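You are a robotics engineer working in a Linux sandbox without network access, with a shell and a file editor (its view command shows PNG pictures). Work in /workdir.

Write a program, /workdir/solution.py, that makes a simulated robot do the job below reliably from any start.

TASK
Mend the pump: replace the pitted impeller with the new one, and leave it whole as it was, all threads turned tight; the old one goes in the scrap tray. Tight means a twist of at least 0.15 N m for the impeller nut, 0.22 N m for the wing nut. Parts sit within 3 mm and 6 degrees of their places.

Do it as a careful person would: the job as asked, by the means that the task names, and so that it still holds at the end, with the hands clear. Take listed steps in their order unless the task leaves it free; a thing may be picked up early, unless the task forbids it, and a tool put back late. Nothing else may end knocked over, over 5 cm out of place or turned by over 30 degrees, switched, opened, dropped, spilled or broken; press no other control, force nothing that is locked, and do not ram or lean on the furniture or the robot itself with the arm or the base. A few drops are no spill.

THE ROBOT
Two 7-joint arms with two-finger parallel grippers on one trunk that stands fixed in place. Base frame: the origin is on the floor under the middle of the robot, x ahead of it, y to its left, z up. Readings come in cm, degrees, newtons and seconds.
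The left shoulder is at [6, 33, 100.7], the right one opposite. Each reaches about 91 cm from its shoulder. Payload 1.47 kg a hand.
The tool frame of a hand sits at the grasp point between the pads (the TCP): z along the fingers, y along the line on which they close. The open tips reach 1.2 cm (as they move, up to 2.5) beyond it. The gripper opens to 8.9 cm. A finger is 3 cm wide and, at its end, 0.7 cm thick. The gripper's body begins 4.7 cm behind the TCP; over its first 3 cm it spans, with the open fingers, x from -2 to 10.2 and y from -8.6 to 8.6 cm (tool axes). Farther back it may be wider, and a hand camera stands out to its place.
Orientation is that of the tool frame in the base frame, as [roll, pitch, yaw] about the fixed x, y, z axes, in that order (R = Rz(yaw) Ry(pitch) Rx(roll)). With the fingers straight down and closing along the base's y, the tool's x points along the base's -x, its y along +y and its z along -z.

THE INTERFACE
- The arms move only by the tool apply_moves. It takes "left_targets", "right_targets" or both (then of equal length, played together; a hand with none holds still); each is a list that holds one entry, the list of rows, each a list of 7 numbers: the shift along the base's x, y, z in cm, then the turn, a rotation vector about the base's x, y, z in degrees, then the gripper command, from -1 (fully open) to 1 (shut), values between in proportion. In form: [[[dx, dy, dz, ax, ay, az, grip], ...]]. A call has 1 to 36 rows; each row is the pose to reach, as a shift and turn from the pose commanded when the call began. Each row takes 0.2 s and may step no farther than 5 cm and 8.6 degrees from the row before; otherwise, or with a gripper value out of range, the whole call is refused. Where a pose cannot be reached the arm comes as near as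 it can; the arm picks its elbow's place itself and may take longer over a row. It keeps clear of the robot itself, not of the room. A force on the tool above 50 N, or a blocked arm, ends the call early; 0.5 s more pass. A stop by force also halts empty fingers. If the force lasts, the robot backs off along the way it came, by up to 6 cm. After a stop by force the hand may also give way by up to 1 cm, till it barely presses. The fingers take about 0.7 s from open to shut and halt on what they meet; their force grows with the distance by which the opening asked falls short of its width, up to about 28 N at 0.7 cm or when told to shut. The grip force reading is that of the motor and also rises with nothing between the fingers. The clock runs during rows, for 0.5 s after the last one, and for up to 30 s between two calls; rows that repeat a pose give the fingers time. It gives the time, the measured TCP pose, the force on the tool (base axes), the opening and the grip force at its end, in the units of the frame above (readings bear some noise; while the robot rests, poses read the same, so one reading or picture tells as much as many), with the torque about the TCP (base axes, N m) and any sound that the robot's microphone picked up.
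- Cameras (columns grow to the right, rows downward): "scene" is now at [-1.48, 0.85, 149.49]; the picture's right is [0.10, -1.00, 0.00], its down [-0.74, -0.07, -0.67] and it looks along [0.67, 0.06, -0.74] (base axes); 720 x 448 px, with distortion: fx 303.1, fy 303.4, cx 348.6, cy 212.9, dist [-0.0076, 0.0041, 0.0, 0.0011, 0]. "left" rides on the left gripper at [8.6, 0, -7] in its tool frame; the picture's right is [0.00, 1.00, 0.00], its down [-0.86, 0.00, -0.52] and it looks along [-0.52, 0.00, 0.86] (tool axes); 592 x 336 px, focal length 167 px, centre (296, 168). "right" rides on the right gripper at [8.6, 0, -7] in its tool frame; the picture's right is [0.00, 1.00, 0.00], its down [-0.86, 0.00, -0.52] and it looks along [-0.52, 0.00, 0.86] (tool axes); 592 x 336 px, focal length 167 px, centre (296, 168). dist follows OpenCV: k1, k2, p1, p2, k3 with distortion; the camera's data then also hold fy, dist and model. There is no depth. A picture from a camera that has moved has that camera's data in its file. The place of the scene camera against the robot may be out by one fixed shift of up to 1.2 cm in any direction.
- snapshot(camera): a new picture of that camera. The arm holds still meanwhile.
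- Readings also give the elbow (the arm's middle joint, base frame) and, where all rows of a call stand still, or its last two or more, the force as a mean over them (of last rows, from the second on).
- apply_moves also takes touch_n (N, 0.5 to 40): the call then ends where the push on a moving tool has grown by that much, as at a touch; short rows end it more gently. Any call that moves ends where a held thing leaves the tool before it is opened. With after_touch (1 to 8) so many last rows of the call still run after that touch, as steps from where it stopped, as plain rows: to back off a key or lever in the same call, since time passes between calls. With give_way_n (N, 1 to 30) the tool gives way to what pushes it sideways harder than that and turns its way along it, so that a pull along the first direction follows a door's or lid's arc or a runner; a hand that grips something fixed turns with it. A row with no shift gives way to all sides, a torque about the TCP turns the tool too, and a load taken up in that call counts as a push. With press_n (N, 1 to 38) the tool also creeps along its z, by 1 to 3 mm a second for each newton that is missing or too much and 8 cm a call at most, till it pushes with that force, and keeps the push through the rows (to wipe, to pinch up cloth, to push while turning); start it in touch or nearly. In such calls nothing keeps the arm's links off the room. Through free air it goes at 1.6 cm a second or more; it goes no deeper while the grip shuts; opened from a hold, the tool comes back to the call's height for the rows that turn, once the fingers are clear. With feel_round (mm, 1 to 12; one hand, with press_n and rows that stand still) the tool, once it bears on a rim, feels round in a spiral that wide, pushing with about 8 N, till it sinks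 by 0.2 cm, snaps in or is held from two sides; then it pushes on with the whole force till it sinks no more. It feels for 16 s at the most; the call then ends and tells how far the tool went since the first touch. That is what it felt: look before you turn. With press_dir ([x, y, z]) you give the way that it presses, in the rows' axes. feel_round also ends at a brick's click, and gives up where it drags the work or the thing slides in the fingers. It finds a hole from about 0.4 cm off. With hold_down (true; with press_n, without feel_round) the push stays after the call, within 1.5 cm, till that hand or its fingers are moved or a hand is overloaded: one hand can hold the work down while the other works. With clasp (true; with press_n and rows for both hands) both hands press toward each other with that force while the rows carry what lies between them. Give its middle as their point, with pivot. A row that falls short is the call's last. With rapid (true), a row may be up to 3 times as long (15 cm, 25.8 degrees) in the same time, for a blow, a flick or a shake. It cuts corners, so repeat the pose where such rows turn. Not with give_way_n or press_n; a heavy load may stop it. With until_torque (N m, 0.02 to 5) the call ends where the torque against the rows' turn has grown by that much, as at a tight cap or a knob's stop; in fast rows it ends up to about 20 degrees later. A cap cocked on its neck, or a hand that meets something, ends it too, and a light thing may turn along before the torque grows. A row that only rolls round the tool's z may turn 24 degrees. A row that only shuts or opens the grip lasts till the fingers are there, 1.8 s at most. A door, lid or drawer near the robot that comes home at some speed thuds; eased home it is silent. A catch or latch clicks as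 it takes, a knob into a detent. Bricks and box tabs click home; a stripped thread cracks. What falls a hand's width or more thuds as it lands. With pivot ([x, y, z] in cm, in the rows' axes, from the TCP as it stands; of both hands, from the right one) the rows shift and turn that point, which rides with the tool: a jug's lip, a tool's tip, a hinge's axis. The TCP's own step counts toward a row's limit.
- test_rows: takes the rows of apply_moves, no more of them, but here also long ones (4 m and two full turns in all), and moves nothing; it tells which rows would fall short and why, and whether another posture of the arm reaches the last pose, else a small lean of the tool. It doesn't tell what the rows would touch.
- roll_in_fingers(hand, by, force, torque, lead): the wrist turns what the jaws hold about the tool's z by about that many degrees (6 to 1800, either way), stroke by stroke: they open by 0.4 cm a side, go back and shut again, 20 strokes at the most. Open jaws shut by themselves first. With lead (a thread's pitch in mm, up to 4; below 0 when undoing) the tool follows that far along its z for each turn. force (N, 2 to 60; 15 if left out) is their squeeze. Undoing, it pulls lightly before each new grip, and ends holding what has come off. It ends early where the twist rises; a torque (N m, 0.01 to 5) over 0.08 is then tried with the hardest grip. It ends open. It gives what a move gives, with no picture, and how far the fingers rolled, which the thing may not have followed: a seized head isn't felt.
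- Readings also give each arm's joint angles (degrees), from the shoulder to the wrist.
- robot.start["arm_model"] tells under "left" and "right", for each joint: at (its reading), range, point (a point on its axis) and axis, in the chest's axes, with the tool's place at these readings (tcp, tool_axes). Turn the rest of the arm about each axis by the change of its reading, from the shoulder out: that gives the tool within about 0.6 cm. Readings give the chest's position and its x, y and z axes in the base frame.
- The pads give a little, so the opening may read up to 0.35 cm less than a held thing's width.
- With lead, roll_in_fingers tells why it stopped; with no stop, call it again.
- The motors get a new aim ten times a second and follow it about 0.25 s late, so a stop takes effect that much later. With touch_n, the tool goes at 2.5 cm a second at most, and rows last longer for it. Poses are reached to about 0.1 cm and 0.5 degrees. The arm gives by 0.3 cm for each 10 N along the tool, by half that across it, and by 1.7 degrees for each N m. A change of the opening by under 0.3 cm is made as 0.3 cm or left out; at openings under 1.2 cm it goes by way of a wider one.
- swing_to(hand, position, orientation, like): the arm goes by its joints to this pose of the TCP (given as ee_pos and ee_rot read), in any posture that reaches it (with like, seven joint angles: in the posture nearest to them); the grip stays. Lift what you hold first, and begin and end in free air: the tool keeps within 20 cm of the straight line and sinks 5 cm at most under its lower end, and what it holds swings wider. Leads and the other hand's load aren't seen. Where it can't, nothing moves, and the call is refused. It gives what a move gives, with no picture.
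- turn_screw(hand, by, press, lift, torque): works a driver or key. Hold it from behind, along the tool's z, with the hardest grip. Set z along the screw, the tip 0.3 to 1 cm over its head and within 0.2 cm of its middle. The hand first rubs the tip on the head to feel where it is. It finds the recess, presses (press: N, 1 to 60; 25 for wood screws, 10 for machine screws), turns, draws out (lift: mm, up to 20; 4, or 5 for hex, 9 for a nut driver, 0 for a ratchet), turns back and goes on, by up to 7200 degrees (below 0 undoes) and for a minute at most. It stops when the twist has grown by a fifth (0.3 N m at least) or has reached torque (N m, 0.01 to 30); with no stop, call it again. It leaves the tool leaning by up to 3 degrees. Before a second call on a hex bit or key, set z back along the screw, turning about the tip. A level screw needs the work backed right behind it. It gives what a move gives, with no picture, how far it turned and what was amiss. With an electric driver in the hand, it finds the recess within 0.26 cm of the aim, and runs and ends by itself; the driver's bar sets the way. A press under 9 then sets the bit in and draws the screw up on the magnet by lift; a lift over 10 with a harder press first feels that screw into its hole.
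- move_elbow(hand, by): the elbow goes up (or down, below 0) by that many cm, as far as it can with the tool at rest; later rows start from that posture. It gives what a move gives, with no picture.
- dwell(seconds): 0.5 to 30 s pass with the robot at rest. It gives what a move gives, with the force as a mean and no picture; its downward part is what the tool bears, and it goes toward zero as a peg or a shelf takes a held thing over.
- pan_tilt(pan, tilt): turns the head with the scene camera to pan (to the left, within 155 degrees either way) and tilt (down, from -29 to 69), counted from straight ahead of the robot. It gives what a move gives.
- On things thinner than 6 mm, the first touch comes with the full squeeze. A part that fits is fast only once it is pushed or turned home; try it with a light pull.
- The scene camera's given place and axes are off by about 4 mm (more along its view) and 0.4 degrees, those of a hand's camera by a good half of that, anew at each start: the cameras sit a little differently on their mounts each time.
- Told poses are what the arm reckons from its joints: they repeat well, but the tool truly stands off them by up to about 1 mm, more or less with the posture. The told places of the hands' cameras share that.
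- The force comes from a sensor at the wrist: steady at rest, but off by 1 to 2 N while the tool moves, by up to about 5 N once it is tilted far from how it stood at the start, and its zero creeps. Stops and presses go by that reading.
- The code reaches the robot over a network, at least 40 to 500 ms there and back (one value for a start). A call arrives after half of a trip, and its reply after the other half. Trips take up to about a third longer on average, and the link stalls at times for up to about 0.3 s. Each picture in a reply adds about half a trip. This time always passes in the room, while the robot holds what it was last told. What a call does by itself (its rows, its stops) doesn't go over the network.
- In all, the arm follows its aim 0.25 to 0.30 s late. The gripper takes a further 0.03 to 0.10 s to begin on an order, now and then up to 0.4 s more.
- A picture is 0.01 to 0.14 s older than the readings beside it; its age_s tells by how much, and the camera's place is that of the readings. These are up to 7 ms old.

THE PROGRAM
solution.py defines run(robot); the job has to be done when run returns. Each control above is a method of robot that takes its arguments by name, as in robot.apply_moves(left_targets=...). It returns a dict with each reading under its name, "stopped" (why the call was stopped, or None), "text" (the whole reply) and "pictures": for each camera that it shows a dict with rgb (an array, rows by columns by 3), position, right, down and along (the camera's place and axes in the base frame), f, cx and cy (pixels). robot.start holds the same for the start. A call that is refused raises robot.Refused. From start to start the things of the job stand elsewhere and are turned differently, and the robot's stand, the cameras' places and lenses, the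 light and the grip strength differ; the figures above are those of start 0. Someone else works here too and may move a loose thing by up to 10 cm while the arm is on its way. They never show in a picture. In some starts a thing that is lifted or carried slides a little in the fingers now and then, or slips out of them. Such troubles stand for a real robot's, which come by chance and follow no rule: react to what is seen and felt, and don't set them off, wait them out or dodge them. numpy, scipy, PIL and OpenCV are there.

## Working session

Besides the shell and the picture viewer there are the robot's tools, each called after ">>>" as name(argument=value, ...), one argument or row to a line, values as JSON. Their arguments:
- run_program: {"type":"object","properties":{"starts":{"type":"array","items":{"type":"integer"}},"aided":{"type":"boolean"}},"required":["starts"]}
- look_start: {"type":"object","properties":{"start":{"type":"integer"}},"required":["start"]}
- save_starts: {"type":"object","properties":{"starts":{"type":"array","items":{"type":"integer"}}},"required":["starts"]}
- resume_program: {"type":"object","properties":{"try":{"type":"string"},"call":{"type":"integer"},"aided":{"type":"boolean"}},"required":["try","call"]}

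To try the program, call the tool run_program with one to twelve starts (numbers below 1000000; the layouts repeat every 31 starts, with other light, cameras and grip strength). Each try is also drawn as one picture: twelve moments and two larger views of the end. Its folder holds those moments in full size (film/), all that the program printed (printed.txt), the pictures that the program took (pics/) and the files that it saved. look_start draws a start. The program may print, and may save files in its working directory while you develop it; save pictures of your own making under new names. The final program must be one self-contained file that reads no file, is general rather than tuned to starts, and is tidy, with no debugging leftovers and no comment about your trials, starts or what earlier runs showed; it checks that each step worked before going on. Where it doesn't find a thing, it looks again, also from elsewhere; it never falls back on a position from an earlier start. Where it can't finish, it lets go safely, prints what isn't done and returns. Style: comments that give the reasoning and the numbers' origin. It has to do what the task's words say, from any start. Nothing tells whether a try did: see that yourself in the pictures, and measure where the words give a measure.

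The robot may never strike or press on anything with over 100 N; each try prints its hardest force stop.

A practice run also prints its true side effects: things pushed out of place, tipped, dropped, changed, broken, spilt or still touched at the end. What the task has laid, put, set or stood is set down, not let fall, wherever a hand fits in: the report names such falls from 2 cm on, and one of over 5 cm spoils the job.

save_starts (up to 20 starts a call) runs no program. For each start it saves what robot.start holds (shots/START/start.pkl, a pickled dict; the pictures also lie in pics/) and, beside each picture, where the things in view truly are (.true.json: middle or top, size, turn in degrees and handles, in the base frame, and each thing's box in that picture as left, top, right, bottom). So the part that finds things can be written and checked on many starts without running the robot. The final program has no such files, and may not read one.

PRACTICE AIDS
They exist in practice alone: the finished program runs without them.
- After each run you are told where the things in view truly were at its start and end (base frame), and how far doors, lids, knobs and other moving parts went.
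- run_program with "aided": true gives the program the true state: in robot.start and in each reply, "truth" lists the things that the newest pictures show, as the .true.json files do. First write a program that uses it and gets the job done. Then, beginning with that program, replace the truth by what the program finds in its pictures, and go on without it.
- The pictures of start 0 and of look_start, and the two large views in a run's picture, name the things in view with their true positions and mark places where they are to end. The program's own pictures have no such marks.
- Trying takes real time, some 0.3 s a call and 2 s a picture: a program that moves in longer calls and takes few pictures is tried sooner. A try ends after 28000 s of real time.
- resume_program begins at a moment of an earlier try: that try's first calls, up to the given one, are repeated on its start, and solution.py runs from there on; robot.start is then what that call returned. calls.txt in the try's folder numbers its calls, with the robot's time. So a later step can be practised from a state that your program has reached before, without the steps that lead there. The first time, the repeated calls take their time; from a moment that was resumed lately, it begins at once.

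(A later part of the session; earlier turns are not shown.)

>>> run_program(
  starts=[0,1,4,6],
  aided=true,
)

```text
start 0: the program ran to its end; ended at 621 s after 268 calls; force stops 0; side effects: none; picture: runs/017_start0/film.png
truly, at the start (base frame, cm): new impeller middle [58.0, -19.8, 75.3], turned -58.0 degrees; pump cover middle [68.0, 5.0, 83.2], turned -90.0 degrees; wing nut middle [68.0, 11.8, 83.4], turned -90.0 degrees; wing nut middle [68.0, -1.8, 83.4], turned -90.0 degrees; scrap tray top [64.1, 23.8, 74.4], turned -69.0 degrees; scrap tray middle [64.1, 23.8, 75.5], turned -69.0 degrees
truly, at the end (base frame, cm): new impeller middle [68.0, 5.0, 81.1], turned -150.0 degrees; pump cover middle [58.2, 43.1, 75.8], turned -90.0 degrees; impeller nut middle [61.6, 22.3, 75.8], turned -91.0 degrees; wing nut middle [55.0, 13.0, 75.1], turned 173.0 degrees; wing nut middle [64.1, -9.5, 75.1], turned -111.0 degrees; pitted impeller middle [63.9, 23.6, 75.7], turned -75.0 degrees; scrap tray top [64.1, 23.8, 74.4], turned -69.0 degrees; scrap tray middle [64.1, 23.8, 75.5], turned -69.0 degrees
] F[-0.3, -0.2, -0.2] Tz -0.01 w 8.87 g 0.1 q -14 -2  
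  #263 VIEW 45 search
      match v45 NUT near [  67.9     5.08   82.44 2010.32] r0.1 -> 0.12 [  67.96    4.96   82.44 2010.32]
      match v45 NUT near [  67.9     5.08   82.84 2010.32] r0.1 -> 0.10 [  68.02    5.02   82.84 2010.32]
      match v45 NUT near [  67.9     5.08   83.24 2010.32] r0.1 -> 0.01 [  68.02    5.02   83.24 2010.32]
      match v45 NUT near [  67.81    5.03   74.04 2010.32] r13 -> 0.60 [  63.91   -3.42   74.04 2010.32]
      fit v45 NUT from [  63.91   -3.42   74.04 2010.32] -> [  64.05   -3.48   74.04 2010.32] q 0.53 
Trouble in the step 'tighten the impeller nut': the hand found no way to it.
  #264 614 search>travel l n1 [ 0.    0.   -0.03 -0.  ]  -> [67.89, 5.08, 89.45] [-179.9, 0.4, -21.7] F[-0.2, -0.2, -0.2] Tz -0.01 w 8.87 g 0.0 q -14 -2  
  #265 VIEW 46 search
      match v46 NUT near [  67.9     5.08   82.44 2010.32] r0.1 -> 0.11 [  67.96    4.96   82.44 2010.32]
      match v46 NUT near [  67.9     5.08   82.84 2010.32] r0.1 -> 0.10 [  68.02    5.02   82.84 2010.32]
      match v46 NUT near [  67.9     5.08   83.24 2010.32] r0.1 -> 0.00 [  68.02    5.02   83.24 2010.32]
      match v46 NUT near [  67.82    5.03   74.04 2010.32] r13 -> 0.61 [  63.84   -3.5    74.04 2010.32]
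      fit v46 NUT from [  63.84   -3.5    74.04 2010.32] -> [  64.05   -3.52   74.04 2010.32] q 0.49 
Trouble in the step 'tighten the impeller nut': the hand found no way to it.
  #266 616 search>travel l n1 [ 0.    0.    0.09 -0.  ]  -> [67.91, 5.07, 89.55] [-179.9, 0.4, -21.7] F[-0.2, -0.3, -0.3] Tz -0.01 w 8.87 g 0.0 q -14 -2  
  #267 VIEW 47 search
      match v47 NUT near [  67.9     5.08   82.44 2010.32] r0.1 -> 0.12 [  67.96    4.96   82.44 2010.32]
      match v47 NUT near [  67.9     5.08   82.84 2010.32] r0.1 -> 0.10 [  68.02    5.02   82.84 2010.32]
      match v47 NUT near [  67.9     5.08   83.24 2010.32] r0.1 -> 0.02 [  68.02    5.02   83.24 2010.32]
      match v47 NUT near [  67.82    5.04   74.04 2010.32] r13 -> 0.61 [  63.92   -3.41   74.04 2010.32]
      fit v47 NUT from [  63.92   -3.41   74.04 2010.32] -> [  64.06   -3.46   74.04 2010.32] q 0.51 
Trouble in the step 'tighten the impeller nut': the hand found no way to it.
  #268 621 withdraw>rest l n18 [-27.82  32.97  13.13  32.71]  -> [40.07, 38.16, 102.72] [179.9, 0.2, 11.0] F[-0.4, -0.3, -0.2] Tz -0.01 w 8.87 g 0.0 q -27 15  
Not done: tighten the impeller nut; fit the cover; tighten a wing nut; tighten a wing nut.
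END t 621.0

start 1: the program ran to its end; ended at 1006 s after 393 calls; force stops 0; side effects: none; picture: runs/017_start1/film.png
truly, at the start (base frame, cm): new impeller middle [72.8, -17.4, 75.3], turned 173.0 degrees; pump cover middle [68.0, 10.0, 83.2], turned -90.0 degrees; wing nut middle [68.0, 16.8, 83.4], turned -90.0 degrees; wing nut middle [68.0, 3.2, 83.4], turned -90.0 degrees; scrap tray top [63.6, 30.2, 74.4], turned -115.0 degrees
truly, at the end (base frame, cm): pump cover middle [68.0, 10.0, 83.2], turned -90.0 degrees; impeller nut middle [68.0, 10.0, 83.2], turned -60.0 degrees; wing nut middle [68.0, 16.8, 83.4], turned 83.0 degrees; wing nut middle [68.0, 3.2, 83.4], turned 70.0 degrees; pitted impeller middle [63.6, 30.1, 75.7], turned 0.0 degrees; scrap tray top [63.6, 30.2, 74.4], turned -115.0 degrees; scrap tray middle [63.6, 30.2, 75.5], turned -115.0 degrees
.]  -> [67.99, 16.65, 85.19] [-179.8, -0.1, 77.9] F[-0.6, 0.2, 1.0] Tz 0.07 w 1.57 g 27.7 q -13 88  
            T wing nut [68.0, 16.8] foot 82.3 yaw 97.0 tilt 0
  #384 991 screw_on>tighten l n2 [ 0.  0.  0. -4.]  -> [67.99, 16.66, 85.19] [-179.7, -0.2, 74.0] F[-1.0, 0.2, 3.0] Tz 0.13 w 1.57 g 27.4 q -12 84  
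            T wing nut [68.0, 16.8] foot 82.3 yaw 94.0 tilt 0
  #385 993 screw_on>tighten l n2 [ 0.  0.  0. -4.]  -> [67.99, 16.66, 85.19] [-179.7, -0.2, 70.2] F[-1.0, -0.5, 2.8] Tz 0.2 w 1.57 g 27.6 q -12 80  
            T wing nut [68.0, 16.8] foot 82.3 yaw 91.0 tilt 0
  #386 994 screw_on>tighten l n2 [ 0.  0.  0. -4.]  -> [67.99, 16.66, 85.19] [-179.7, -0.2, 66.4] F[-0.6, -0.1, 3.0] Tz 0.23 w 1.57 g 28.4 q -11 77  
            T wing nut [68.0, 16.8] foot 82.3 yaw 87.0 tilt 0
  #387 995 screw_on>tighten l n2 [ 0.  0.  0. -4.]  -> [67.99, 16.66, 85.19] [-179.6, -0.2, 62.3] F[-0.8, -0.5, 3.2] Tz 0.33 w 1.6 g 28.1 q -10 73  
            T wing nut [68.0, 16.8] foot 82.3 yaw 84.0 tilt 0
  #388 997 screw_on>inspect l n1 [0. 0. 0. 0.]  -> [67.96, 16.66, 85.09] [-179.9, 0.2, 61.6] F[-0.3, 0.1, 0.3] Tz -0.04 w 4.56 g 0.1 q -10 72  
            T wing nut [68.0, 16.8] foot 82.3 yaw 83.0 tilt 0
  #389 998 screw_on>inspect l n2 [0.  0.  3.5 0. ]  -> [67.97, 16.66, 88.68] [-179.8, -0.2, 61.6] F[-0.1, 0.2, 0.5] Tz -0.04 w 4.56 g 0.0 q -10 73  
  #390 VIEW 55 screw_on>inspect
      match v55 WING_NUT near [ 68.03  16.71  82.38 242.61] r0.1 -> 0.54 [ 68.09  16.77  82.38 257.61]
      fit v55 WING_NUT from [ 68.03  16.71  82.38 257.61] -> [ 68.04  16.71  82.29 263.44] q 0.80 
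      match v55 WING_NUT near [ 68.03  16.71  82.78 242.61] r0.1 -> 0.49 [ 68.09  16.84  82.78 257.61]
      fit v55 WING_NUT from [ 68.03  16.71  82.78 257.61] -> [ 68.04  16.71  82.39 263.28] q 0.79 
      match v55 WING_NUT near [ 68.03  16.71  83.18 242.61] r0.1 -> 0.40 [ 68.15  16.77  83.18 257.61]
      fit v55 WING_NUT from [ 68.03  16.71  83.18 257.61] -> [ 68.04  16.71  82.5  262.96] q 0.75 
  #391 1000 withdraw>let_go l n1 [0. 0. 0. 0.]  -> [67.98, 16.67, 88.63] [-179.8, -0.2, 61.6] F[0.1, -0.1, 0.7] Tz -0.05 w 4.56 g 0.0 q -10 73  
  #392 1002 withdraw>let_go>rise l n1 [ 0.    0.    0.97 -0.  ]  -> [67.97, 16.7, 89.51] [-179.8, -0.2, 61.6] F[-0.1, 0.1, 0.6] Tz -0.05 w 4.56 g 0.0 q -10 73  
  #393 1006 withdraw>rest l n15 [-28.05  21.32  13.12  23.1 ]  -> [39.93, 38.02, 102.72] [179.8, 0.2, 84.6] F[-0.2, -0.1, 0.4] Tz -0.05 w 4.56 g 0.0 q -18 84  
The pump is mended.
END t 1005.5

start 4: the program ran to its end; ended at 365 s after 144 calls; force stops 0; side effects: none; picture: runs/017_start4/film.png
truly, at the start (base frame, cm): new impeller middle [58.2, -27.9, 75.3], turned -1.0 degrees; pump cover middle [68.0, 0.0, 83.2], turned -90.0 degrees; impeller nut middle [68.0, 0.0, 83.2], turned -90.0 degrees; wing nut middle [68.0, 6.8, 83.4], turned -90.0 degrees; wing nut middle [68.0, -6.8, 83.4], turned -90.0 degrees; scrap tray top [67.8, 21.9, 74.4], turned -73.0 degrees; scrap tray middle [67.8, 21.9, 75.5], turned -73.0 degrees
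truly, at the end (base frame, cm): new impeller middle [58.2, -27.9, 75.3], turned -1.0 degrees; pump cover middle [68.0, 0.0, 83.2], turned -90.0 degrees; impeller nut middle [68.0, 0.0, 83.2], turned -90.0 degrees; wing nut middle [55.0, 8.5, 75.1], turned 100.0 degrees; wing nut middle [62.6, -14.1, 75.1], turned -111.0 degrees; scrap tray top [67.8, 21.9, 74.4], turned -73.0 degrees; scrap tray middle [67.8, 21.9, 75.5], turned -73.0 degrees

  #134 351 search>travel l n2 [ 2.32 -1.62 -0.04 -0.29]  -> [65.66, 1.58, 89.54] [179.8, -0.3, 19.6] F[0.2, -0.3, 0.3] Tz 0.0 w 8.88 g 0.1 q -93 73   OUT:, approached as far as the arm can: row 1 (row 1: joint 1 at its end (1 is at the shoulder); short by 1.4 cm and 0.0 degrees)
right_ee_pos: [40.0, -37.94, 102.7
Trouble in the step 'take off the cover': the arm fell short.
  #135 352 search>travel l n1 [ 0.  0.  0. -0.]  -> [65.8, 1.83, 89.54] [-180.0, 0.1, 20.1] F[0.4, -0.1, 0.3] Tz 0.01 w 8.88 g 0.1 q -93 72  
  #136 elbow {'hand': 'left', 'by': 15} [175.4, -74.1, -92.8, 56.4, -75.1, 96.4, 72.4]
  #137 VIEW 20 search
      match v20 COVER near [65.84  1.89 74.03 90.05] r13 -> 0.41 [65.31 -7.67 74.03 90.05]
      fit v20 COVER from [65.31 -7.67 74.03 90.05] -> [65.2  -6.95 74.03 87.83] q 0.25 
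  #138 355 search>travel l n2 [ 2.21 -1.85 -0.02 -0.5 ]  -> [65.8, 1.84, 89.55] [-180.0, 0.1, 20.1] F[0.3, 0.1, 0.4] Tz 0.01 w 8.88 g 0.0 q -93 72   OUT:, approached as far as the arm can: row 1 (row 1: joint 1 at its end (1 is at the shoulder); short by 1.5 cm and 1.0 degrees)
right_ee_pos: [40.0, -37.94, 102.7
Trouble in the step 'take off the cover': the arm fell short.
  #139 356 search>travel l n1 [ 0.    0.   -0.01 -0.  ]  -> [65.8, 1.84, 89.55] [-180.0, 0.1, 20.1] F[0.2, 0.1, 0.3] Tz 0.01 w 8.88 g 0.1 q -93 72  
  #140 elbow {'hand': 'left', 'by': 15} [175.4, -74.1, -92.8, 56.4, -75.1, 96.4, 72.4]
  #141 VIEW 21 search
      match v21 COVER near [65.84  1.89 74.03 90.05] r13 -> 0.41 [65.31 -7.67 74.03 90.05]
      fit v21 COVER from [65.31 -7.67 74.03 90.05] -> [65.21 -6.95 74.03 87.75] q 0.24 
  #142 359 search>travel l n2 [ 2.21 -1.84 -0.02 -0.5 ]  -> [65.8, 1.84, 89.55] [-180.0, 0.1, 20.1] F[0.3, -0.3, 0.5] Tz 0.01 w 8.88 g 0.0 q -93 72   OUT:, approached as far as the arm can: row 1 (row 1: joint 1 at its end (1 is at the shoulder); short by 1.4 cm and 0.0 degrees)
right_ee_pos: [40.0, -37.94, 102.7
Trouble in the step 'take off the cover': the arm fell short.
  #143 elbow {'hand': 'left', 'by': 15} [175.4, -74.1, -92.8, 56.4, -75.1, 96.4, 72.4]
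  #144 365 withdraw>rest l n18 [-25.85  36.11  13.17  35.83]  -> [39.99, 37.93, 102.71] [179.9, -0.6, 55.7] F[-0.3, -0.2, 0.0] Tz 0.01 w 8.88 g 0.0 q -51 100  
Not done: take off the cover; see how the impeller sits on its shaft; take off the impeller nut; put the pitted impeller in the scrap tray; fit the new impeller; tighten the impeller nut; fit the cover; tighten a wing nut; tighten a wing nut.
END t 364.8

start 6: the program ran to its end; ended at 937 s after 407 calls; force stops 0; side effects: none; picture: runs/017_start6/film.png
truly, at the start (base frame, cm): new impeller middle [58.5, -17.2, 75.3], turned 35.0 degrees; pump cover middle [68.0, 0.0, 83.2], turned -90.0 degrees; wing nut middle [68.0, 6.8, 83.4], turned -90.0 degrees; wing nut middle [68.0, -6.8, 83.4], turned -90.0 degrees; scrap tray top [65.4, 16.8, 74.4], turned -24.0 degrees; scrap tray middle [65.4, 16.8, 75.5], turned -24.0 degrees
truly, at the end (base frame, cm): pump cover middle [68.1, 0.0, 83.2], turned -90.0 degrees; wing nut middle [68.0, 6.8, 83.4], turned 77.0 degrees; wing nut middle [68.0, -6.8, 83.4], turned 119.0 degrees; pitted impeller middle [65.7, 16.7, 75.7], turned -60.0 degrees; scrap tray top [65.4, 16.8, 74.4], turned -24.0 degrees; scrap tray middle [65.4, 16.8, 75.5], turned -24.0 degrees
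 28.1 q 10 106  
            T wing nut [68.0, 6.8] foot 82.3 yaw 90.0 tilt 0
  #397 923 screw_on>tighten l n2 [ 0.  0.  0. -4.]  -> [67.97, 6.7, 84.98] [180.0, 0.2, 74.9] F[-0.2, -1.4, 2.1] Tz 0.11 w 1.6 g 27.7 q 10 102  
            T wing nut [68.0, 6.8] foot 82.3 yaw 89.0 tilt 0
  #398 924 screw_on>tighten l n2 [ 0.  0.  0. -4.]  -> [67.97, 6.7, 84.99] [179.9, 0.2, 71.1] F[1.1, -3.2, 2.2] Tz 0.12 w 1.6 g 27.6 q 11 98  
  #399 926 screw_on>tighten l n2 [ 0.  0.  0. -4.]  -> [67.98, 6.73, 84.99] [179.9, 0.3, 67.4] F[0.0, -2.5, 3.2] Tz 0.14 w 1.6 g 27.8 q 12 95  
            T wing nut [68.0, 6.8] foot 82.3 yaw 87.0 tilt 0
  #400 927 screw_on>tighten l n2 [ 0.  0.  0. -4.]  -> [67.98, 6.73, 85.0] [179.9, 0.3, 63.6] F[0.3, -2.1, 3.1] Tz 0.22 w 1.6 g 27.9 q 12 91  
            T wing nut [68.0, 6.8] foot 82.3 yaw 84.0 tilt 0
  #401 928 screw_on>tighten l n2 [ 0.  0.  0. -4.]  -> [67.98, 6.73, 85.0] [179.8, 0.3, 59.5] F[-0.2, -2.0, 3.1] Tz 0.25 w 1.6 g 27.3 q 13 87  
            T wing nut [68.0, 6.8] foot 82.3 yaw 81.0 tilt 0
  #402 929 screw_on>tighten l n2 [ 0.  0.  0. -4.]  -> [67.98, 6.73, 85.0] [179.9, 0.1, 55.6] F[3.0, -3.2, 2.2] Tz 0.39 w 1.6 g 27.8 q 14 84  
            T wing nut [68.0, 6.8] foot 82.3 yaw 77.0 tilt 0
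  #403 930 screw_on>inspect l n1 [0. 0. 0. 0.]  -> [67.91, 6.76, 84.94] [-179.9, 0.2, 54.9] F[0.6, -1.3, 0.2] Tz 0.01 w 4.6 g 0.1 q 14 83  
  #404 931 screw_on>inspect l n2 [ 0.   0.   3.5 -0. ]  -> [67.92, 6.73, 88.49] [180.0, 0.2, 54.9] F[0.4, -1.5, -0.1] Tz 0.0 w 4.6 g 0.1 q 16 84  
  #405 VIEW 53 screw_on>inspect
      match v53 WING_NUT near [ 67.99   6.78  82.28 235.63] r0.1 -> 0.57 [ 68.05   6.78  82.28 258.13]
      fit v53 WING_NUT from [ 67.99   6.78  82.28 258.13] -> [ 68.     6.78  82.24 258.43] q 0.85 
      match v53 WING_NUT near [ 67.99   6.78  82.68 235.63] r0.1 -> 0.52 [ 68.12   6.85  82.68 258.13]
      fit v53 WING_NUT from [ 67.99   6.78  82.68 258.13] -> [ 68.     6.78  82.31 258.39] q 0.87 
      match v53 WING_NUT near [ 67.99   6.78  83.08 235.63] r0.1 -> 0.43 [ 68.12   6.85  83.08 250.63]
      fit v53 WING_NUT from [ 67.99   6.78  83.08 250.63] -> [ 68.     6.78  82.43 256.41] q 0.80 
  #406 933 withdraw>let_go>rise l n1 [0. 0. 1. 0.]  -> [67.89, 6.78, 89.35] [-179.8, 0.3, 54.9] F[0.1, -1.4, 0.0] Tz 0.01 w 4.6 g 0.2 q 16 83  
  #407 937 withdraw>rest l n17 [-27.98  31.24  13.23  31.31]  -> [39.95, 37.99, 102.69] [-180.0, 0.1, 86.0] F[0.4, -1.5, 0.0] Tz 0.0 w 4.6 g 0.1 q 2 77  
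The pump is mended.
END t 937.1
```

```bash
cd /workdir; for s in 0 1 4 6; do echo == $s; grep -n -E "Trouble|elbow" runs/017_start$s/printed.txt | cut -c1-200 | head -20; done; grep -v "^      " runs/017_start4/printed.txt | grep -v unscrew | cut -c1-230 | head -90
```

```text
== 0
7:  #2 elbow {'hand': 'right', 'by': 15} [61.0, -21.5, -32.9, 119.1, -11.8, 79.6, -147.9]
24:  #12 elbow {'hand': 'left', 'by': 15} [33.8, 49.6, -18.3, 56.9, 14.1, 75.5, 38.8]
40:  #26 elbow {'hand': 'right', 'by': 15} [42.2, 63.4, -34.2, 34.9, 29.9, 86.7, 36.8]
43:  #29 elbow {'hand': 'right', 'by': 15} [41.3, 63.8, -32.9, 33.6, 28.9, 87.5, 127.5]
127:  #76 elbow {'hand': 'left', 'by': 15} [171.7, -49.5, -134.4, 68.8, -34.2, 74.9, -54.2]
190:  #112 elbow {'hand': 'left', 'by': 15} [155.5, -23.7, -127.8, 109.0, -21.9, 57.8, -141.3]
204:  #121 elbow {'hand': 'left', 'by': 15} [175.2, -66.2, -109.7, 54.7, -59.3, 88.8, 45.6]
227:  #131 elbow {'hand': 'left', 'by': 15} [133.6, -19.5, -140.8, 109.1, -14.6, 56.3, -0.7]
240:  #139 elbow {'hand': 'left', 'by': 15} [175.3, -65.5, -111.1, 55.0, -58.0, 88.2, 1.1]
243:  #142 elbow {'hand': 'left', 'by': 15} [174.8, -67.6, -106.8, 54.4, -62.0, 90.3, -88.3]
247:  #145 elbow {'hand': 'left', 'by': 15} [175.0, -68.1, -106.0, 53.8, -62.9, 90.8, -98.2]
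293:Trouble in the step 'take off the impeller nut': it slipped out of the fingers.
296:  #172 elbow {'hand': 'left', 'by': 15} [173.7, -57.5, -120.2, 64.6, -47.4, 81.3, 97.7]
302:  #176 elbow {'hand': 'left', 'by': 15} [175.4, -66.3, -109.6, 54.5, -59.5, 89.0, 98.2]
310:  #179 elbow {'hand': 'left', 'by': 15} [174.7, -66.8, -108.0, 55.2, -60.8, 89.5, 81.6]
342:  #188 elbow {'hand': 'left', 'by': 15} [168.6, -30.5, -154.2, 90.5, -14.2, 62.3, 68.4]
348:  #191 elbow {'hand': 'left', 'by': 15} [167.2, -28.5, -153.4, 93.8, -13.9, 61.1, 68.3]
362:  #198 elbow {'hand': 'left', 'by': 15} [174.0, -27.1, -161.8, 94.0, -9.2, 60.4, 65.4]
365:  #201 elbow {'hand': 'right', 'by': 15} [28.0, 18.8, -15.7, 105.8, 5.9, 56.3, 114.9]
383:Trouble in the step 'fit the new impeller': it slipped out of the fingers.
== 1
5:  #1 elbow {'hand': 'left', 'by': 15} [29.5, -29.3, -12.6, 118.5, -6.2, 90.1, -161.5]
24:  #12 elbow {'hand': 'left', 'by': 15} [31.4, 43.0, -17.4, 67.1, 12.5, 71.5, 38.9]
344:  #186 elbow {'hand': 'right', 'by': 15} [37.0, 18.3, -18.1, 106.6, 6.7, 56.3, -122.5]
405:  #213 elbow {'hand': 'left', 'by': 15} [5.2, 21.6, 25.7, 103.4, -11.0, 57.3, -133.0]
== 4
7:  #1 elbow {'hand': 'left', 'by': 15} [70.2, -14.8, -39.4, 117.0, -9.7, 74.8, -145.8]
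9:  #3 elbow {'hand': 'right', 'by': 15} [39.1, -22.6, -16.6, 118.9, -6.4, 82.9, -155.7]
23:  #11 elbow {'hand': 'left', 'by': 15} [39.7, 61.7, -34.1, 38.5, 29.7, 85.4, -53.9]
26:  #14 elbow {'hand': 'left', 'by': 15} [39.9, 61.8, -34.9, 38.6, 30.5, 85.3, 35.6]
29:  #17 elbow {'hand': 'left', 'by': 15} [39.3, 60.7, -31.4, 39.7, 27.4, 84.4, 126.5]
45:  #31 elbow {'hand': 'right', 'by': 15} [39.0, 62.2, -33.1, 36.8, 28.6, 86.0, 126.7]
125:  #78 elbow {'hand': 'left', 'by': 15} [174.5, -60.3, -119.7, 58.6, -49.5, 83.8, -47.0]
184:  #113 elbow {'hand': 'left', 'by': 15} [171.9, -23.4, -140.5, 104.6, -17.3, 58.1, 143.5]
198:Trouble in the step 'take off the cover': the arm fell short.
201:  #123 elbow {'hand': 'left', 'by': 15} [175.3, -75.1, -91.1, 56.9, -76.7, 97.2, 72.5]
208:Trouble in the step 'take off the cover': the arm fell short.
210:  #128 elbow {'hand': 'left', 'by': 15} [175.3, -73.5, -93.8, 57.0, -74.0, 95.8, 72.2]
216:Trouble in the step 'take off the cover': the arm fell short.
218:  #132 elbow {'hand': 'left', 'by': 15} [175.0, -73.5, -93.8, 57.7, -74.3, 95.3, 72.5]
224:Trouble in the step 'take off the cover': the arm fell short.
226:  #136 elbow {'hand': 'left', 'by': 15} [175.4, -74.1, -92.8, 56.4, -75.1, 96.4, 72.4]
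232:Trouble in the step 'take off the cover': the arm fell short.
234:  #140 elbow {'hand': 'left', 'by': 15} [175.4, -74.1, -92.8, 56.4, -75.1, 96.4, 72.4]
240:Trouble in the step 'take off the cover': the arm fell short.
241:  #143 elbow {'hand': 'left', 'by': 15} [175.4, -74.1, -92.8, 56.4, -75.1, 96.4, 72.4]
== 6
6:  #1 elbow {'hand': 'left', 'by': 15} [42.5, -23.4, -19.4, 118.2, -7.7, 84.0, -154.5]
26:  #14 elbow {'hand': 'left', 'by': 15} [40.4, 63.8, -38.9, 36.4, 34.4, 86.5, 125.4]
40:  #26 elbow {'hand': 'right', 'by': 15} [41.2, 62.4, -38.8, 38.6, 33.6, 85.9, 35.1]
43:  #29 elbow {'hand': 'right', 'by': 15} [34.0, 58.8, -16.2, 39.7, 13.7, 82.8, 130.5]
123:  #75 elbow {'hand': 'left', 'by': 15} [173.4, -62.1, -115.8, 58.4, -52.9, 85.5, -46.2]
188:  #114 elbow {'hand': 'left', 'by': 15} [171.0, -25.3, -135.0, 104.3, -20.9, 58.7, 161.9]
200:  #121 elbow {'hand': 'left', 'by': 15} [172.5, -24.8, -136.7, 104.4, -19.9, 58.5, 161.2]
296:  #174 elbow {'hand': 'right', 'by': 15} [10.8, 23.3, 22.0, 100.4, -10.1, 58.3, -141.5]
326:  #185 elbow {'hand': 'left', 'by': 15} [15.1, 29.8, -0.5, 88.4, 0.5, 61.8, 76.1]
  #1 elbow {'hand': 'left', 'by': 15} [70.2, -14.8, -39.4, 117.0, -9.7, 74.8, -145.8]
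  #2 4 survey>overviews>rest l n10 [-3.94 23.48 -1.09 38.37]  -> [39.99, 38.02, 102.65] [179.8, 0.1, -141.8] F[-0.1, -0.1, 0.2] Tz 0.0 w 8.88 g 0.0 q -40 -127  
  #3 elbow {'hand': 'right', 'by': 15} [39.1, -22.6, -16.6, 118.9, -6.4, 82.9, -155.7]
  #4 8 survey>overviews>rest r n8 [ -0.92 -16.5   -5.72 -38.57]  -> [39.98, -38.05, 102.68] [-179.9, -0.3, 141.5] F[-0.4, 0.2, 0.1] Tz 0.0 w 8.88 g 0.1 q -26 -138  
  #5 VIEW 1 survey>overviews>overview
  #6 14 survey>measure_pump>travel l n18 [ 26.02 -37.24  -4.71 -26.6 ]  -> [66.02, 0.8, 97.96] [-179.8, 0.0, -168.2] F[0.1, 0.2, 0.2] Tz 0.0 w 8.88 g 0.0 q -31 -148  
  #7 VIEW 2 survey>measure_pump
  #8 16 survey>measure_pump>look_round>travel l n4 [ 1.91 -0.89 -8.06  5.17]  -> [67.91, -0.09, 89.87] [179.7, 0.0, -163.2] F[0.1, 0.1, 0.1] Tz 0.0 w 8.88 g 0.1 q -29 -143  
  #9 VIEW 3 survey>measure_pump>look_round
  #10 21 survey>measure_pump>look_round>travel l n18 [-0.   -0.01 -0.01 90.  ]  -> [67.91, -0.14, 89.9] [179.8, 0.0, -73.1] F[0.0, 0.1, -0.1] Tz 0.0 w 8.88 g 0.0 q -40 -55  
  #11 elbow {'hand': 'left', 'by': 15} [39.7, 61.7, -34.1, 38.5, 29.7, 85.4, -53.9]
  #12 VIEW 4 survey>measure_pump>look_round
  #13 28 survey>measure_pump>look_round>travel l n18 [ 0.02  0.01 -0.02 90.  ]  -> [67.96, -0.11, 89.83] [179.9, 0.1, 16.7] F[0.0, -0.1, 0.2] Tz 0.01 w 8.88 g 0.1 q -41 34  
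  #14 elbow {'hand': 'left', 'by': 15} [39.9, 61.8, -34.9, 38.6, 30.5, 85.3, 35.6]
  #15 VIEW 5 survey>measure_pump>look_round
  #16 34 survey>measure_pump>look_round>travel l n18 [-0.05  0.   -0.   90.  ]  -> [67.86, -0.09, 89.9] [-179.9, 0.2, 106.9] F[0.2, -0.1, 0.4] Tz 0.0 w 8.88 g 0.1 q -42 124  
  #17 elbow {'hand': 'left', 'by': 15} [39.3, 60.7, -31.4, 39.7, 27.4, 84.4, 126.5]
  #18 VIEW 6 survey>measure_pump>look_round
  #19 38 survey>measure_pump l n1 [0. 0. 0. 0.]  -> [67.85, -0.1, 89.89] [-179.8, 0.1, 106.9] F[0.2, 0.2, 0.1] Tz 0.0 w 2.96 g 0.0 q -32 126  
  #20 39 survey>measure_pump l n1 [ 0.15  0.08 -1.01 -0.  ]  -> [68.01, -0.03, 88.91] [-179.8, 0.2, 106.8] F[-0.2, -0.2, 0.7] Tz 0.0 w 2.96 g 0.0 q -31 126  
  #21 41 survey>measure_pump l n11 [ 0.   0.  -2.7  0. ] {'touch_n': 3} -> [68.1, -0.08, 87.48] [-179.8, 0.1, 106.9] F[-0.3, 0.1, 1.1] Tz 0.02 w 2.96 g 0.0 q -31 126 stopped in row 8 (left hand): the force on the tool changed by a
  #22 43 vey>measure_pump>look_round>travel>rest>rise l n1 [ 0.    0.    2.06 -0.  ]  -> [68.02, -0.03, 89.51] [-179.8, 0.1, 106.9] F[-0.1, -0.3, 0.6] Tz 0.0 w 2.96 g 0.1 q -31 126  
  #23 48 survey>measure_pump>look_round>travel>rest l n19 [-28.06  37.97  13.18  36.34]  -> [39.99, 37.97, 102.74] [180.0, 0.2, 143.4] F[0.1, -0.1, 0.1] Tz 0.0 w 2.96 g 0.2 q -41 159  
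  #24 52 survey>measure_pump>look_round>travel r n19 [ 28.06  38.03 -12.68  21.39]  -> [68.03, 0.05, 90.03] [-179.8, -0.4, 163.1] F[-0.5, 0.0, -0.3] Tz -0.01 w 8.88 g 0.0 q -9 -137  
  #25 VIEW 7 survey>measure_pump>look_round
  #26 57 survey>measure_pump>look_round>travel r n18 [ -0.02   0.03  -0.02 -90.  ]  -> [68.0, 0.03, 90.04] [180.0, -0.4, 73.1] F[-0.2, -0.3, 0.0] Tz 0.0 w 8.88 g 0.1 q -24 -52  
  #27 VIEW 8 survey>measure_pump>look_round
  #28 62 survey>measure_pump>look_round>travel r n18 [  0.     0.06   0.04 -90.  ]  -> [68.0, 0.15, 90.05] [-179.9, -0.4, -16.9] F[0.0, 0.2, 0.1] Tz 0.0 w 8.88 g 0.1 q -32 36  
  #29 VIEW 9 survey>measure_pump>look_round
  #30 67 survey>measure_pump>look_round>travel r n18 [ -0.    -0.05   0.02 -90.  ]  -> [68.04, 0.1, 90.06] [-179.9, -0.4, -106.8] F[-0.2, 0.3, 0.0] Tz 0.0 w 8.88 g 0.0 q -39 125  
  #31 elbow {'hand': 'right', 'by': 15} [39.0, 62.2, -33.1, 36.8, 28.6, 86.0, 126.7]
  #32 VIEW 10 survey>measure_pump>look_round
  #33 71 take_off>lift_off>grasp_on_pump>travel r n4 [-0.03 -6.82 -0.52 17.02]  -> [67.95, -6.82, 89.51] [179.9, -0.3, -90.0] F[-0.3, 0.0, 0.0] Tz -0.01 w 8.88 g 0.0 q -33 102  
  #34 73 take_off>lift_off>grasp_on_pump r n1 [0. 0. 0. 0.]  -> [67.97, -6.81, 89.55] [180.0, -0.3, -90.1] F[-0.1, 0.1, 0.2] Tz 0.0 w 4.59 g 0.0 q -33 102  
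  #35 VIEW 11 take_off>lift_off>grasp_on_pump
  #36 75 take_off>lift_off>grasp_on_pump r n1 [ 0.03  0.04 -0.95  1.96]  -> [68.02, -6.75, 88.64] [-180.0, -0.3, -88.1] F[-0.2, 0.2, 0.1] Tz -0.01 w 4.59 g 0.0 q -33 100  
  #37 77 take_off>lift_off>grasp_on_pump r n8 [ 0.   0.  -3.5  0. ] {'touch_n': 6} -> [68.07, -6.7, 85.07] [-180.0, -0.3, -88.1] F[-0.2, 0.1, -0.1] Tz -0.01 w 4.59 g 0.1 q -32 99  
  #38 79 take_off>lift_off>grasp_on_pump r n1 [0. 0. 0. 0.]  -> [67.93, -6.69, 85.1] [179.8, -0.4, -88.1] F[-3.1, -0.6, 0.8] Tz -0.01 w 1.59 g 27.7 q -32 99  
  #65 176 take_off>lift_off>rise r n1 [ 0.    0.    2.07 -0.  ]  -> [67.96, -6.69, 89.51] [-179.9, -0.1, 91.8] F[-0.5, 0.3, -0.5] Tz -0.01 w 1.55 g 28.0 q 2 -68  
  #66 VIEW 12 take_off>park>overview
  #67 181 take_off>park>set_down>travel r n19 [ -2.76  -3.61   0.   -97.5 ]  -> [65.33, -10.38, 89.53] [-179.8, -0.3, -5.3] F[0.1, 0.2, -0.3] Tz 0.0 w 1.55 g 27.8 q -15 21  
  #68 186 take_off>park>set_down>travel r n19 [ -2.76  -3.61   0.   -97.5 ]  -> [62.56, -13.93, 89.5] [-179.8, -0.2, -102.8] F[0.2, 0.1, -0.3] Tz 0.0 w 1.55 g 27.8 q -34 110  
  #69 188 take_off>park>set_down r n4 [ 0.    0.   -8.23 -0.  ]  -> [62.48, -13.94, 81.28] [-179.9, -0.2, -102.8] F[-0.2, 0.1, 0.0] Tz -0.01 w 1.55 g 28.2 q -31 107  
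  #70 193 take_off>park>set_down r n21 [ 0.   0.  -5.1  0. ] {'touch_n': 2.5} -> [62.55, -13.95, 76.84] [-179.8, -0.2, -102.8] F[0.1, 0.1, 0.4] Tz -0.01 w 1.55 g 27.3 q -30 105 stopped in row 21 (right hand): the force on the tool
  #71 194 take_off>park>set_down r n1 [0. 0. 0. 0.]  -> [62.55, -13.95, 76.84] [-179.8, -0.2, -102.8] F[0.0, 0.1, 0.3] Tz 0.0 w 4.62 g 0.0 q -30 105  
  #72 196 take_off>park>set_down r n2 [ 0.  0.  5. -0.]  -> [62.44, -14.01, 81.77] [-179.8, -0.2, -102.8] F[-0.1, -0.3, -0.1] Tz 0.0 w 4.62 g 0.0 q -32 107  
  #73 VIEW 13 take_off>park>set_down>resight
  #74 198 _off>lift_off>grasp_on_pump>travel>rest>rise r n3 [ 0.   0.   7.7 -0. ]  -> [62.47, -14.01, 89.51] [-179.8, -0.2, -102.8] F[-0.1, 0.2, -0.1] Tz -0.01 w 4.62 g 0.1 q -35 109  
  #75 202 take_off>lift_off>grasp_on_pump>travel>rest r n14 [-22.51 -23.99  13.18 -26.94]  -> [40.01, -37.95, 102.74] [-179.8, 0.0, -129.6] F[0.1, 0.2, -0.1] Tz -0.01 w 4.62 g 0.1 q -38 142  
  #76 207 take_off>lift_off>grasp_on_pump>travel l n23 [  14.03  -15.58   -6.59 -116.61]  -> [54.05, 22.33, 96.12] [-180.0, 0.0, 26.8] F[-0.2, 0.0, 0.3] Tz 0.02 w 2.96 g 0.0 q -97 58  
  #77 212 take_off>lift_off>grasp_on_pump>travel l n23 [  14.03  -15.58   -6.59 -116.61]  -> [68.04, 6.78, 89.53] [-180.0, 0.1, -89.8] F[0.0, -0.1, 0.2] Tz 0.0 w 2.96 g 0.1 q -111 -45  
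  #78 elbow {'hand': 'left', 'by': 15} [174.5, -60.3, -119.7, 58.6, -49.5, 83.8, -47.0]
  #79 215 take_off>lift_off>grasp_on_pump l n1 [0. 0. 0. 0.]  -> [68.04, 6.79, 89.56] [-180.0, 0.1, -89.8] F[0.1, -0.1, 0.2] Tz 0.02 w 4.55 g 0.0 q -120 -47  
  #80 VIEW 14 take_off>lift_off>grasp_on_pump
  #81 217 take_off>lift_off>grasp_on_pump l n1 [-0.03  0.   -0.93  0.05]  -> [68.07, 6.79, 88.64] [-180.0, 0.1, -89.8] F[0.1, 0.0, 0.2] Tz 0.02 w 4.55 g 0.0 q -120 -47  
  #82 220 take_off>lift_off>grasp_on_pump l n8 [ 0.   0.  -3.5  0. ] {'touch_n': 6} -> [67.99, 6.76, 85.13] [-180.0, 0.2, -89.8] F[0.0, 0.2, 0.5] Tz 0.02 w 4.55 g 0.1 q -122 -46  
  #83 221 take_off>lift_off>grasp_on_pump l n1 [0. 0. 0. 0.]  -> [68.02, 6.75, 85.16] [-180.0, 0.1, -89.8] F[1.5, -0.1, 0.4] Tz 0.02 w 1.55 g 28.3 q -122 -46  
  #110 315 take_off>lift_off>rise l n1 [0.   0.   2.07 0.  ]  -> [68.01, 6.72, 89.54] [179.9, 0.2, 90.2] F[0.3, -0.2, 0.1] Tz 0.0 w 1.59 g 28.5 q -117 134  
  #111 VIEW 15 take_off>park>overview
  #112 318 take_off>park>set_down>travel l n6 [-13.05   1.66   0.    15.  ]  -> [54.95, 8.49, 89.57] [-180.0, 0.0, 105.2] F[0.4, 0.1, 0.0] Tz 0.01 w 1.59 g 27.6 q -108 160  
  #113 elbow {'hand': 'left', 'by': 15} [171.9, -23.4, -140.5, 104.6, -17.3, 58.1, 143.5]
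  #114 321 take_off>park>set_down l n4 [ 0.    0.   -8.23 -0.  ]  -> [54.96, 8.42, 81.26] [-180.0, 0.1, 105.2] F[0.3, -0.1, 0.2] Tz 0.01 w 1.59 g 27.4 q -136 152  
  #115 326 take_off>park>set_down l n21 [ 0.   0.  -5.1  0. ] {'touch_n': 2.5} -> [55.03, 8.44, 76.81] [-180.0, 0.0, 105.2] F[0.4, -0.1, 0.3] Tz 0.01 w 1.59 g 27.7 q -139 155 stopped in row 21 (left hand): the force on the tool ch
  #116 328 take_off>park>set_down l n1 [0. 0. 0. 0.]  -> [55.03, 8.44, 76.81] [-180.0, 0.0, 105.2] F[0.3, -0.1, 0.5] Tz 0.01 w 4.62 g 0.0 q -139 155  
  #117 329 take_off>park>set_down l n2 [ 0.  0.  5. -0.]  -> [54.95, 8.5, 81.77] [-180.0, 0.1, 105.2] F[0.3, -0.2, 0.1] Tz 0.01 w 4.62 g 0.2 q -134 153  
  #118 VIEW 16 take_off>park>set_down>resight
  #119 332 take_off>lift_off>grasp_on_pump>travel>rise l n3 [ 0.    0.    7.75 -0.  ]  -> [54.99, 8.49, 89.59] [-180.0, 0.1, 105.2] F[0.2, -0.1, 0.1] Tz 0.0 w 4.62 g 0.2 q -129 148  
  #120 336 take_off>lift_off>grasp_on_pump>travel l n21 [  13.04   -8.48    0.   -105.05]  -> [65.63, 1.63, 89.51] [179.9, 0.1, 19.6] F[0.2, -0.1, 0.2] Tz 0.01 w 4.62 g 0.1 q -91 72   OUT:, approached as far as the arm can: row 16
right_ee_pos: [40.0, -37.94, 102
Trouble in the step 'take off the cover': the arm fell short.
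  #121 337 let_go l n1 [0. 0. 0. 0.]  -> [65.61, 1.61, 89.53] [179.9, 0.1, 19.6] F[0.3, -0.3, 0.2] Tz 0.01 w 4.62 g 0.0 q -91 72  
  #122 338 search>travel l n1 [0.   0.   0.03 0.  ]  -> [65.61, 1.61, 89.52] [179.9, 0.1, 19.6] F[0.4, -0.3, 0.1] Tz 0.01 w 4.62 g 0.1 q -91 72  
  #123 elbow {'hand': 'left', 'by': 15} [175.3, -75.1, -91.1, 56.9, -76.7, 97.2, 72.5]
  #124 340 search l n1 [0. 0. 0. 0.]  -> [65.61, 1.6, 89.53] [179.9, 0.1, 19.6] F[0.2, -0.3, 0.2] Tz 0.01 w 8.88 g 0.1 q -91 72  
  #125 VIEW 17 search
  #126 342 search>travel l n2 [ 2.44 -1.6   0.02 -0.22]  -> [65.61, 1.6, 89.53] [179.9, 0.1, 19.6] F[0.3, -0.3, 0.2] Tz 0.01 w 8.88 g 0.1 q -91 72   OUT:, approached as far as the arm can: row 1 (row 1: joint 1 at its end (1 is at
right_ee_pos: [40.0, -37.94, 102.7
Trouble in the step 'take off the cover': the arm fell short.
  #127 344 search>travel l n1 [0.   0.   0.01 0.  ]  -> [65.61, 1.6, 89.53] [179.9, 0.1, 19.6] F[0.2, -0.5, 0.2] Tz 0.01 w 8.88 g 0.1 q -91 72  
  #128 elbow {'hand': 'left', 'by': 15} [175.3, -73.5, -93.8, 57.0, -74.0, 95.8, 72.2]
  #129 VIEW 18 search
  #130 346 search>travel l n2 [ 2.45 -1.62 -0.02 -0.24]  -> [65.68, 1.63, 89.55] [179.9, 0.1, 19.6] F[0.0, -0.2, 0.2] Tz 0.0 w 8.88 g 0.0 q -94 72   OUT:, approached as far as the arm can: row 1 (row 1: joint 1 at its end (1 is at
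right_ee_pos: [40.0, -37.94, 102.7
Trouble in the step 'take off the cover': the arm fell short.
  #131 348 search>travel l n1 [ 0.    0.   -0.01  0.  ]  -> [65.66, 1.55, 89.57] [179.7, -0.4, 19.6] F[0.2, -0.1, 0.3] Tz 0.0 w 8.88 g 0.1 q -94 72  
  #132 elbow {'hand': 'left', 'by': 15} [175.0, -73.5, -93.8, 57.7, -74.3, 95.3, 72.5]
  #133 VIEW 19 search
  #134 351 search>travel l n2 [ 2.32 -1.62 -0.04 -0.29]  -> [65.66, 1.58, 89.54] [179.8, -0.3, 19.6] F[0.2, -0.3, 0.3] Tz 0.0 w 8.88 g 0.1 q -93 73   OUT:, approached as far as the arm can: row 1 (row 1: joint 1 at its end (1 is a
right_ee_pos: [40.0, -37.94, 102.7
Trouble in the step 'take off the cover': the arm fell short.
```

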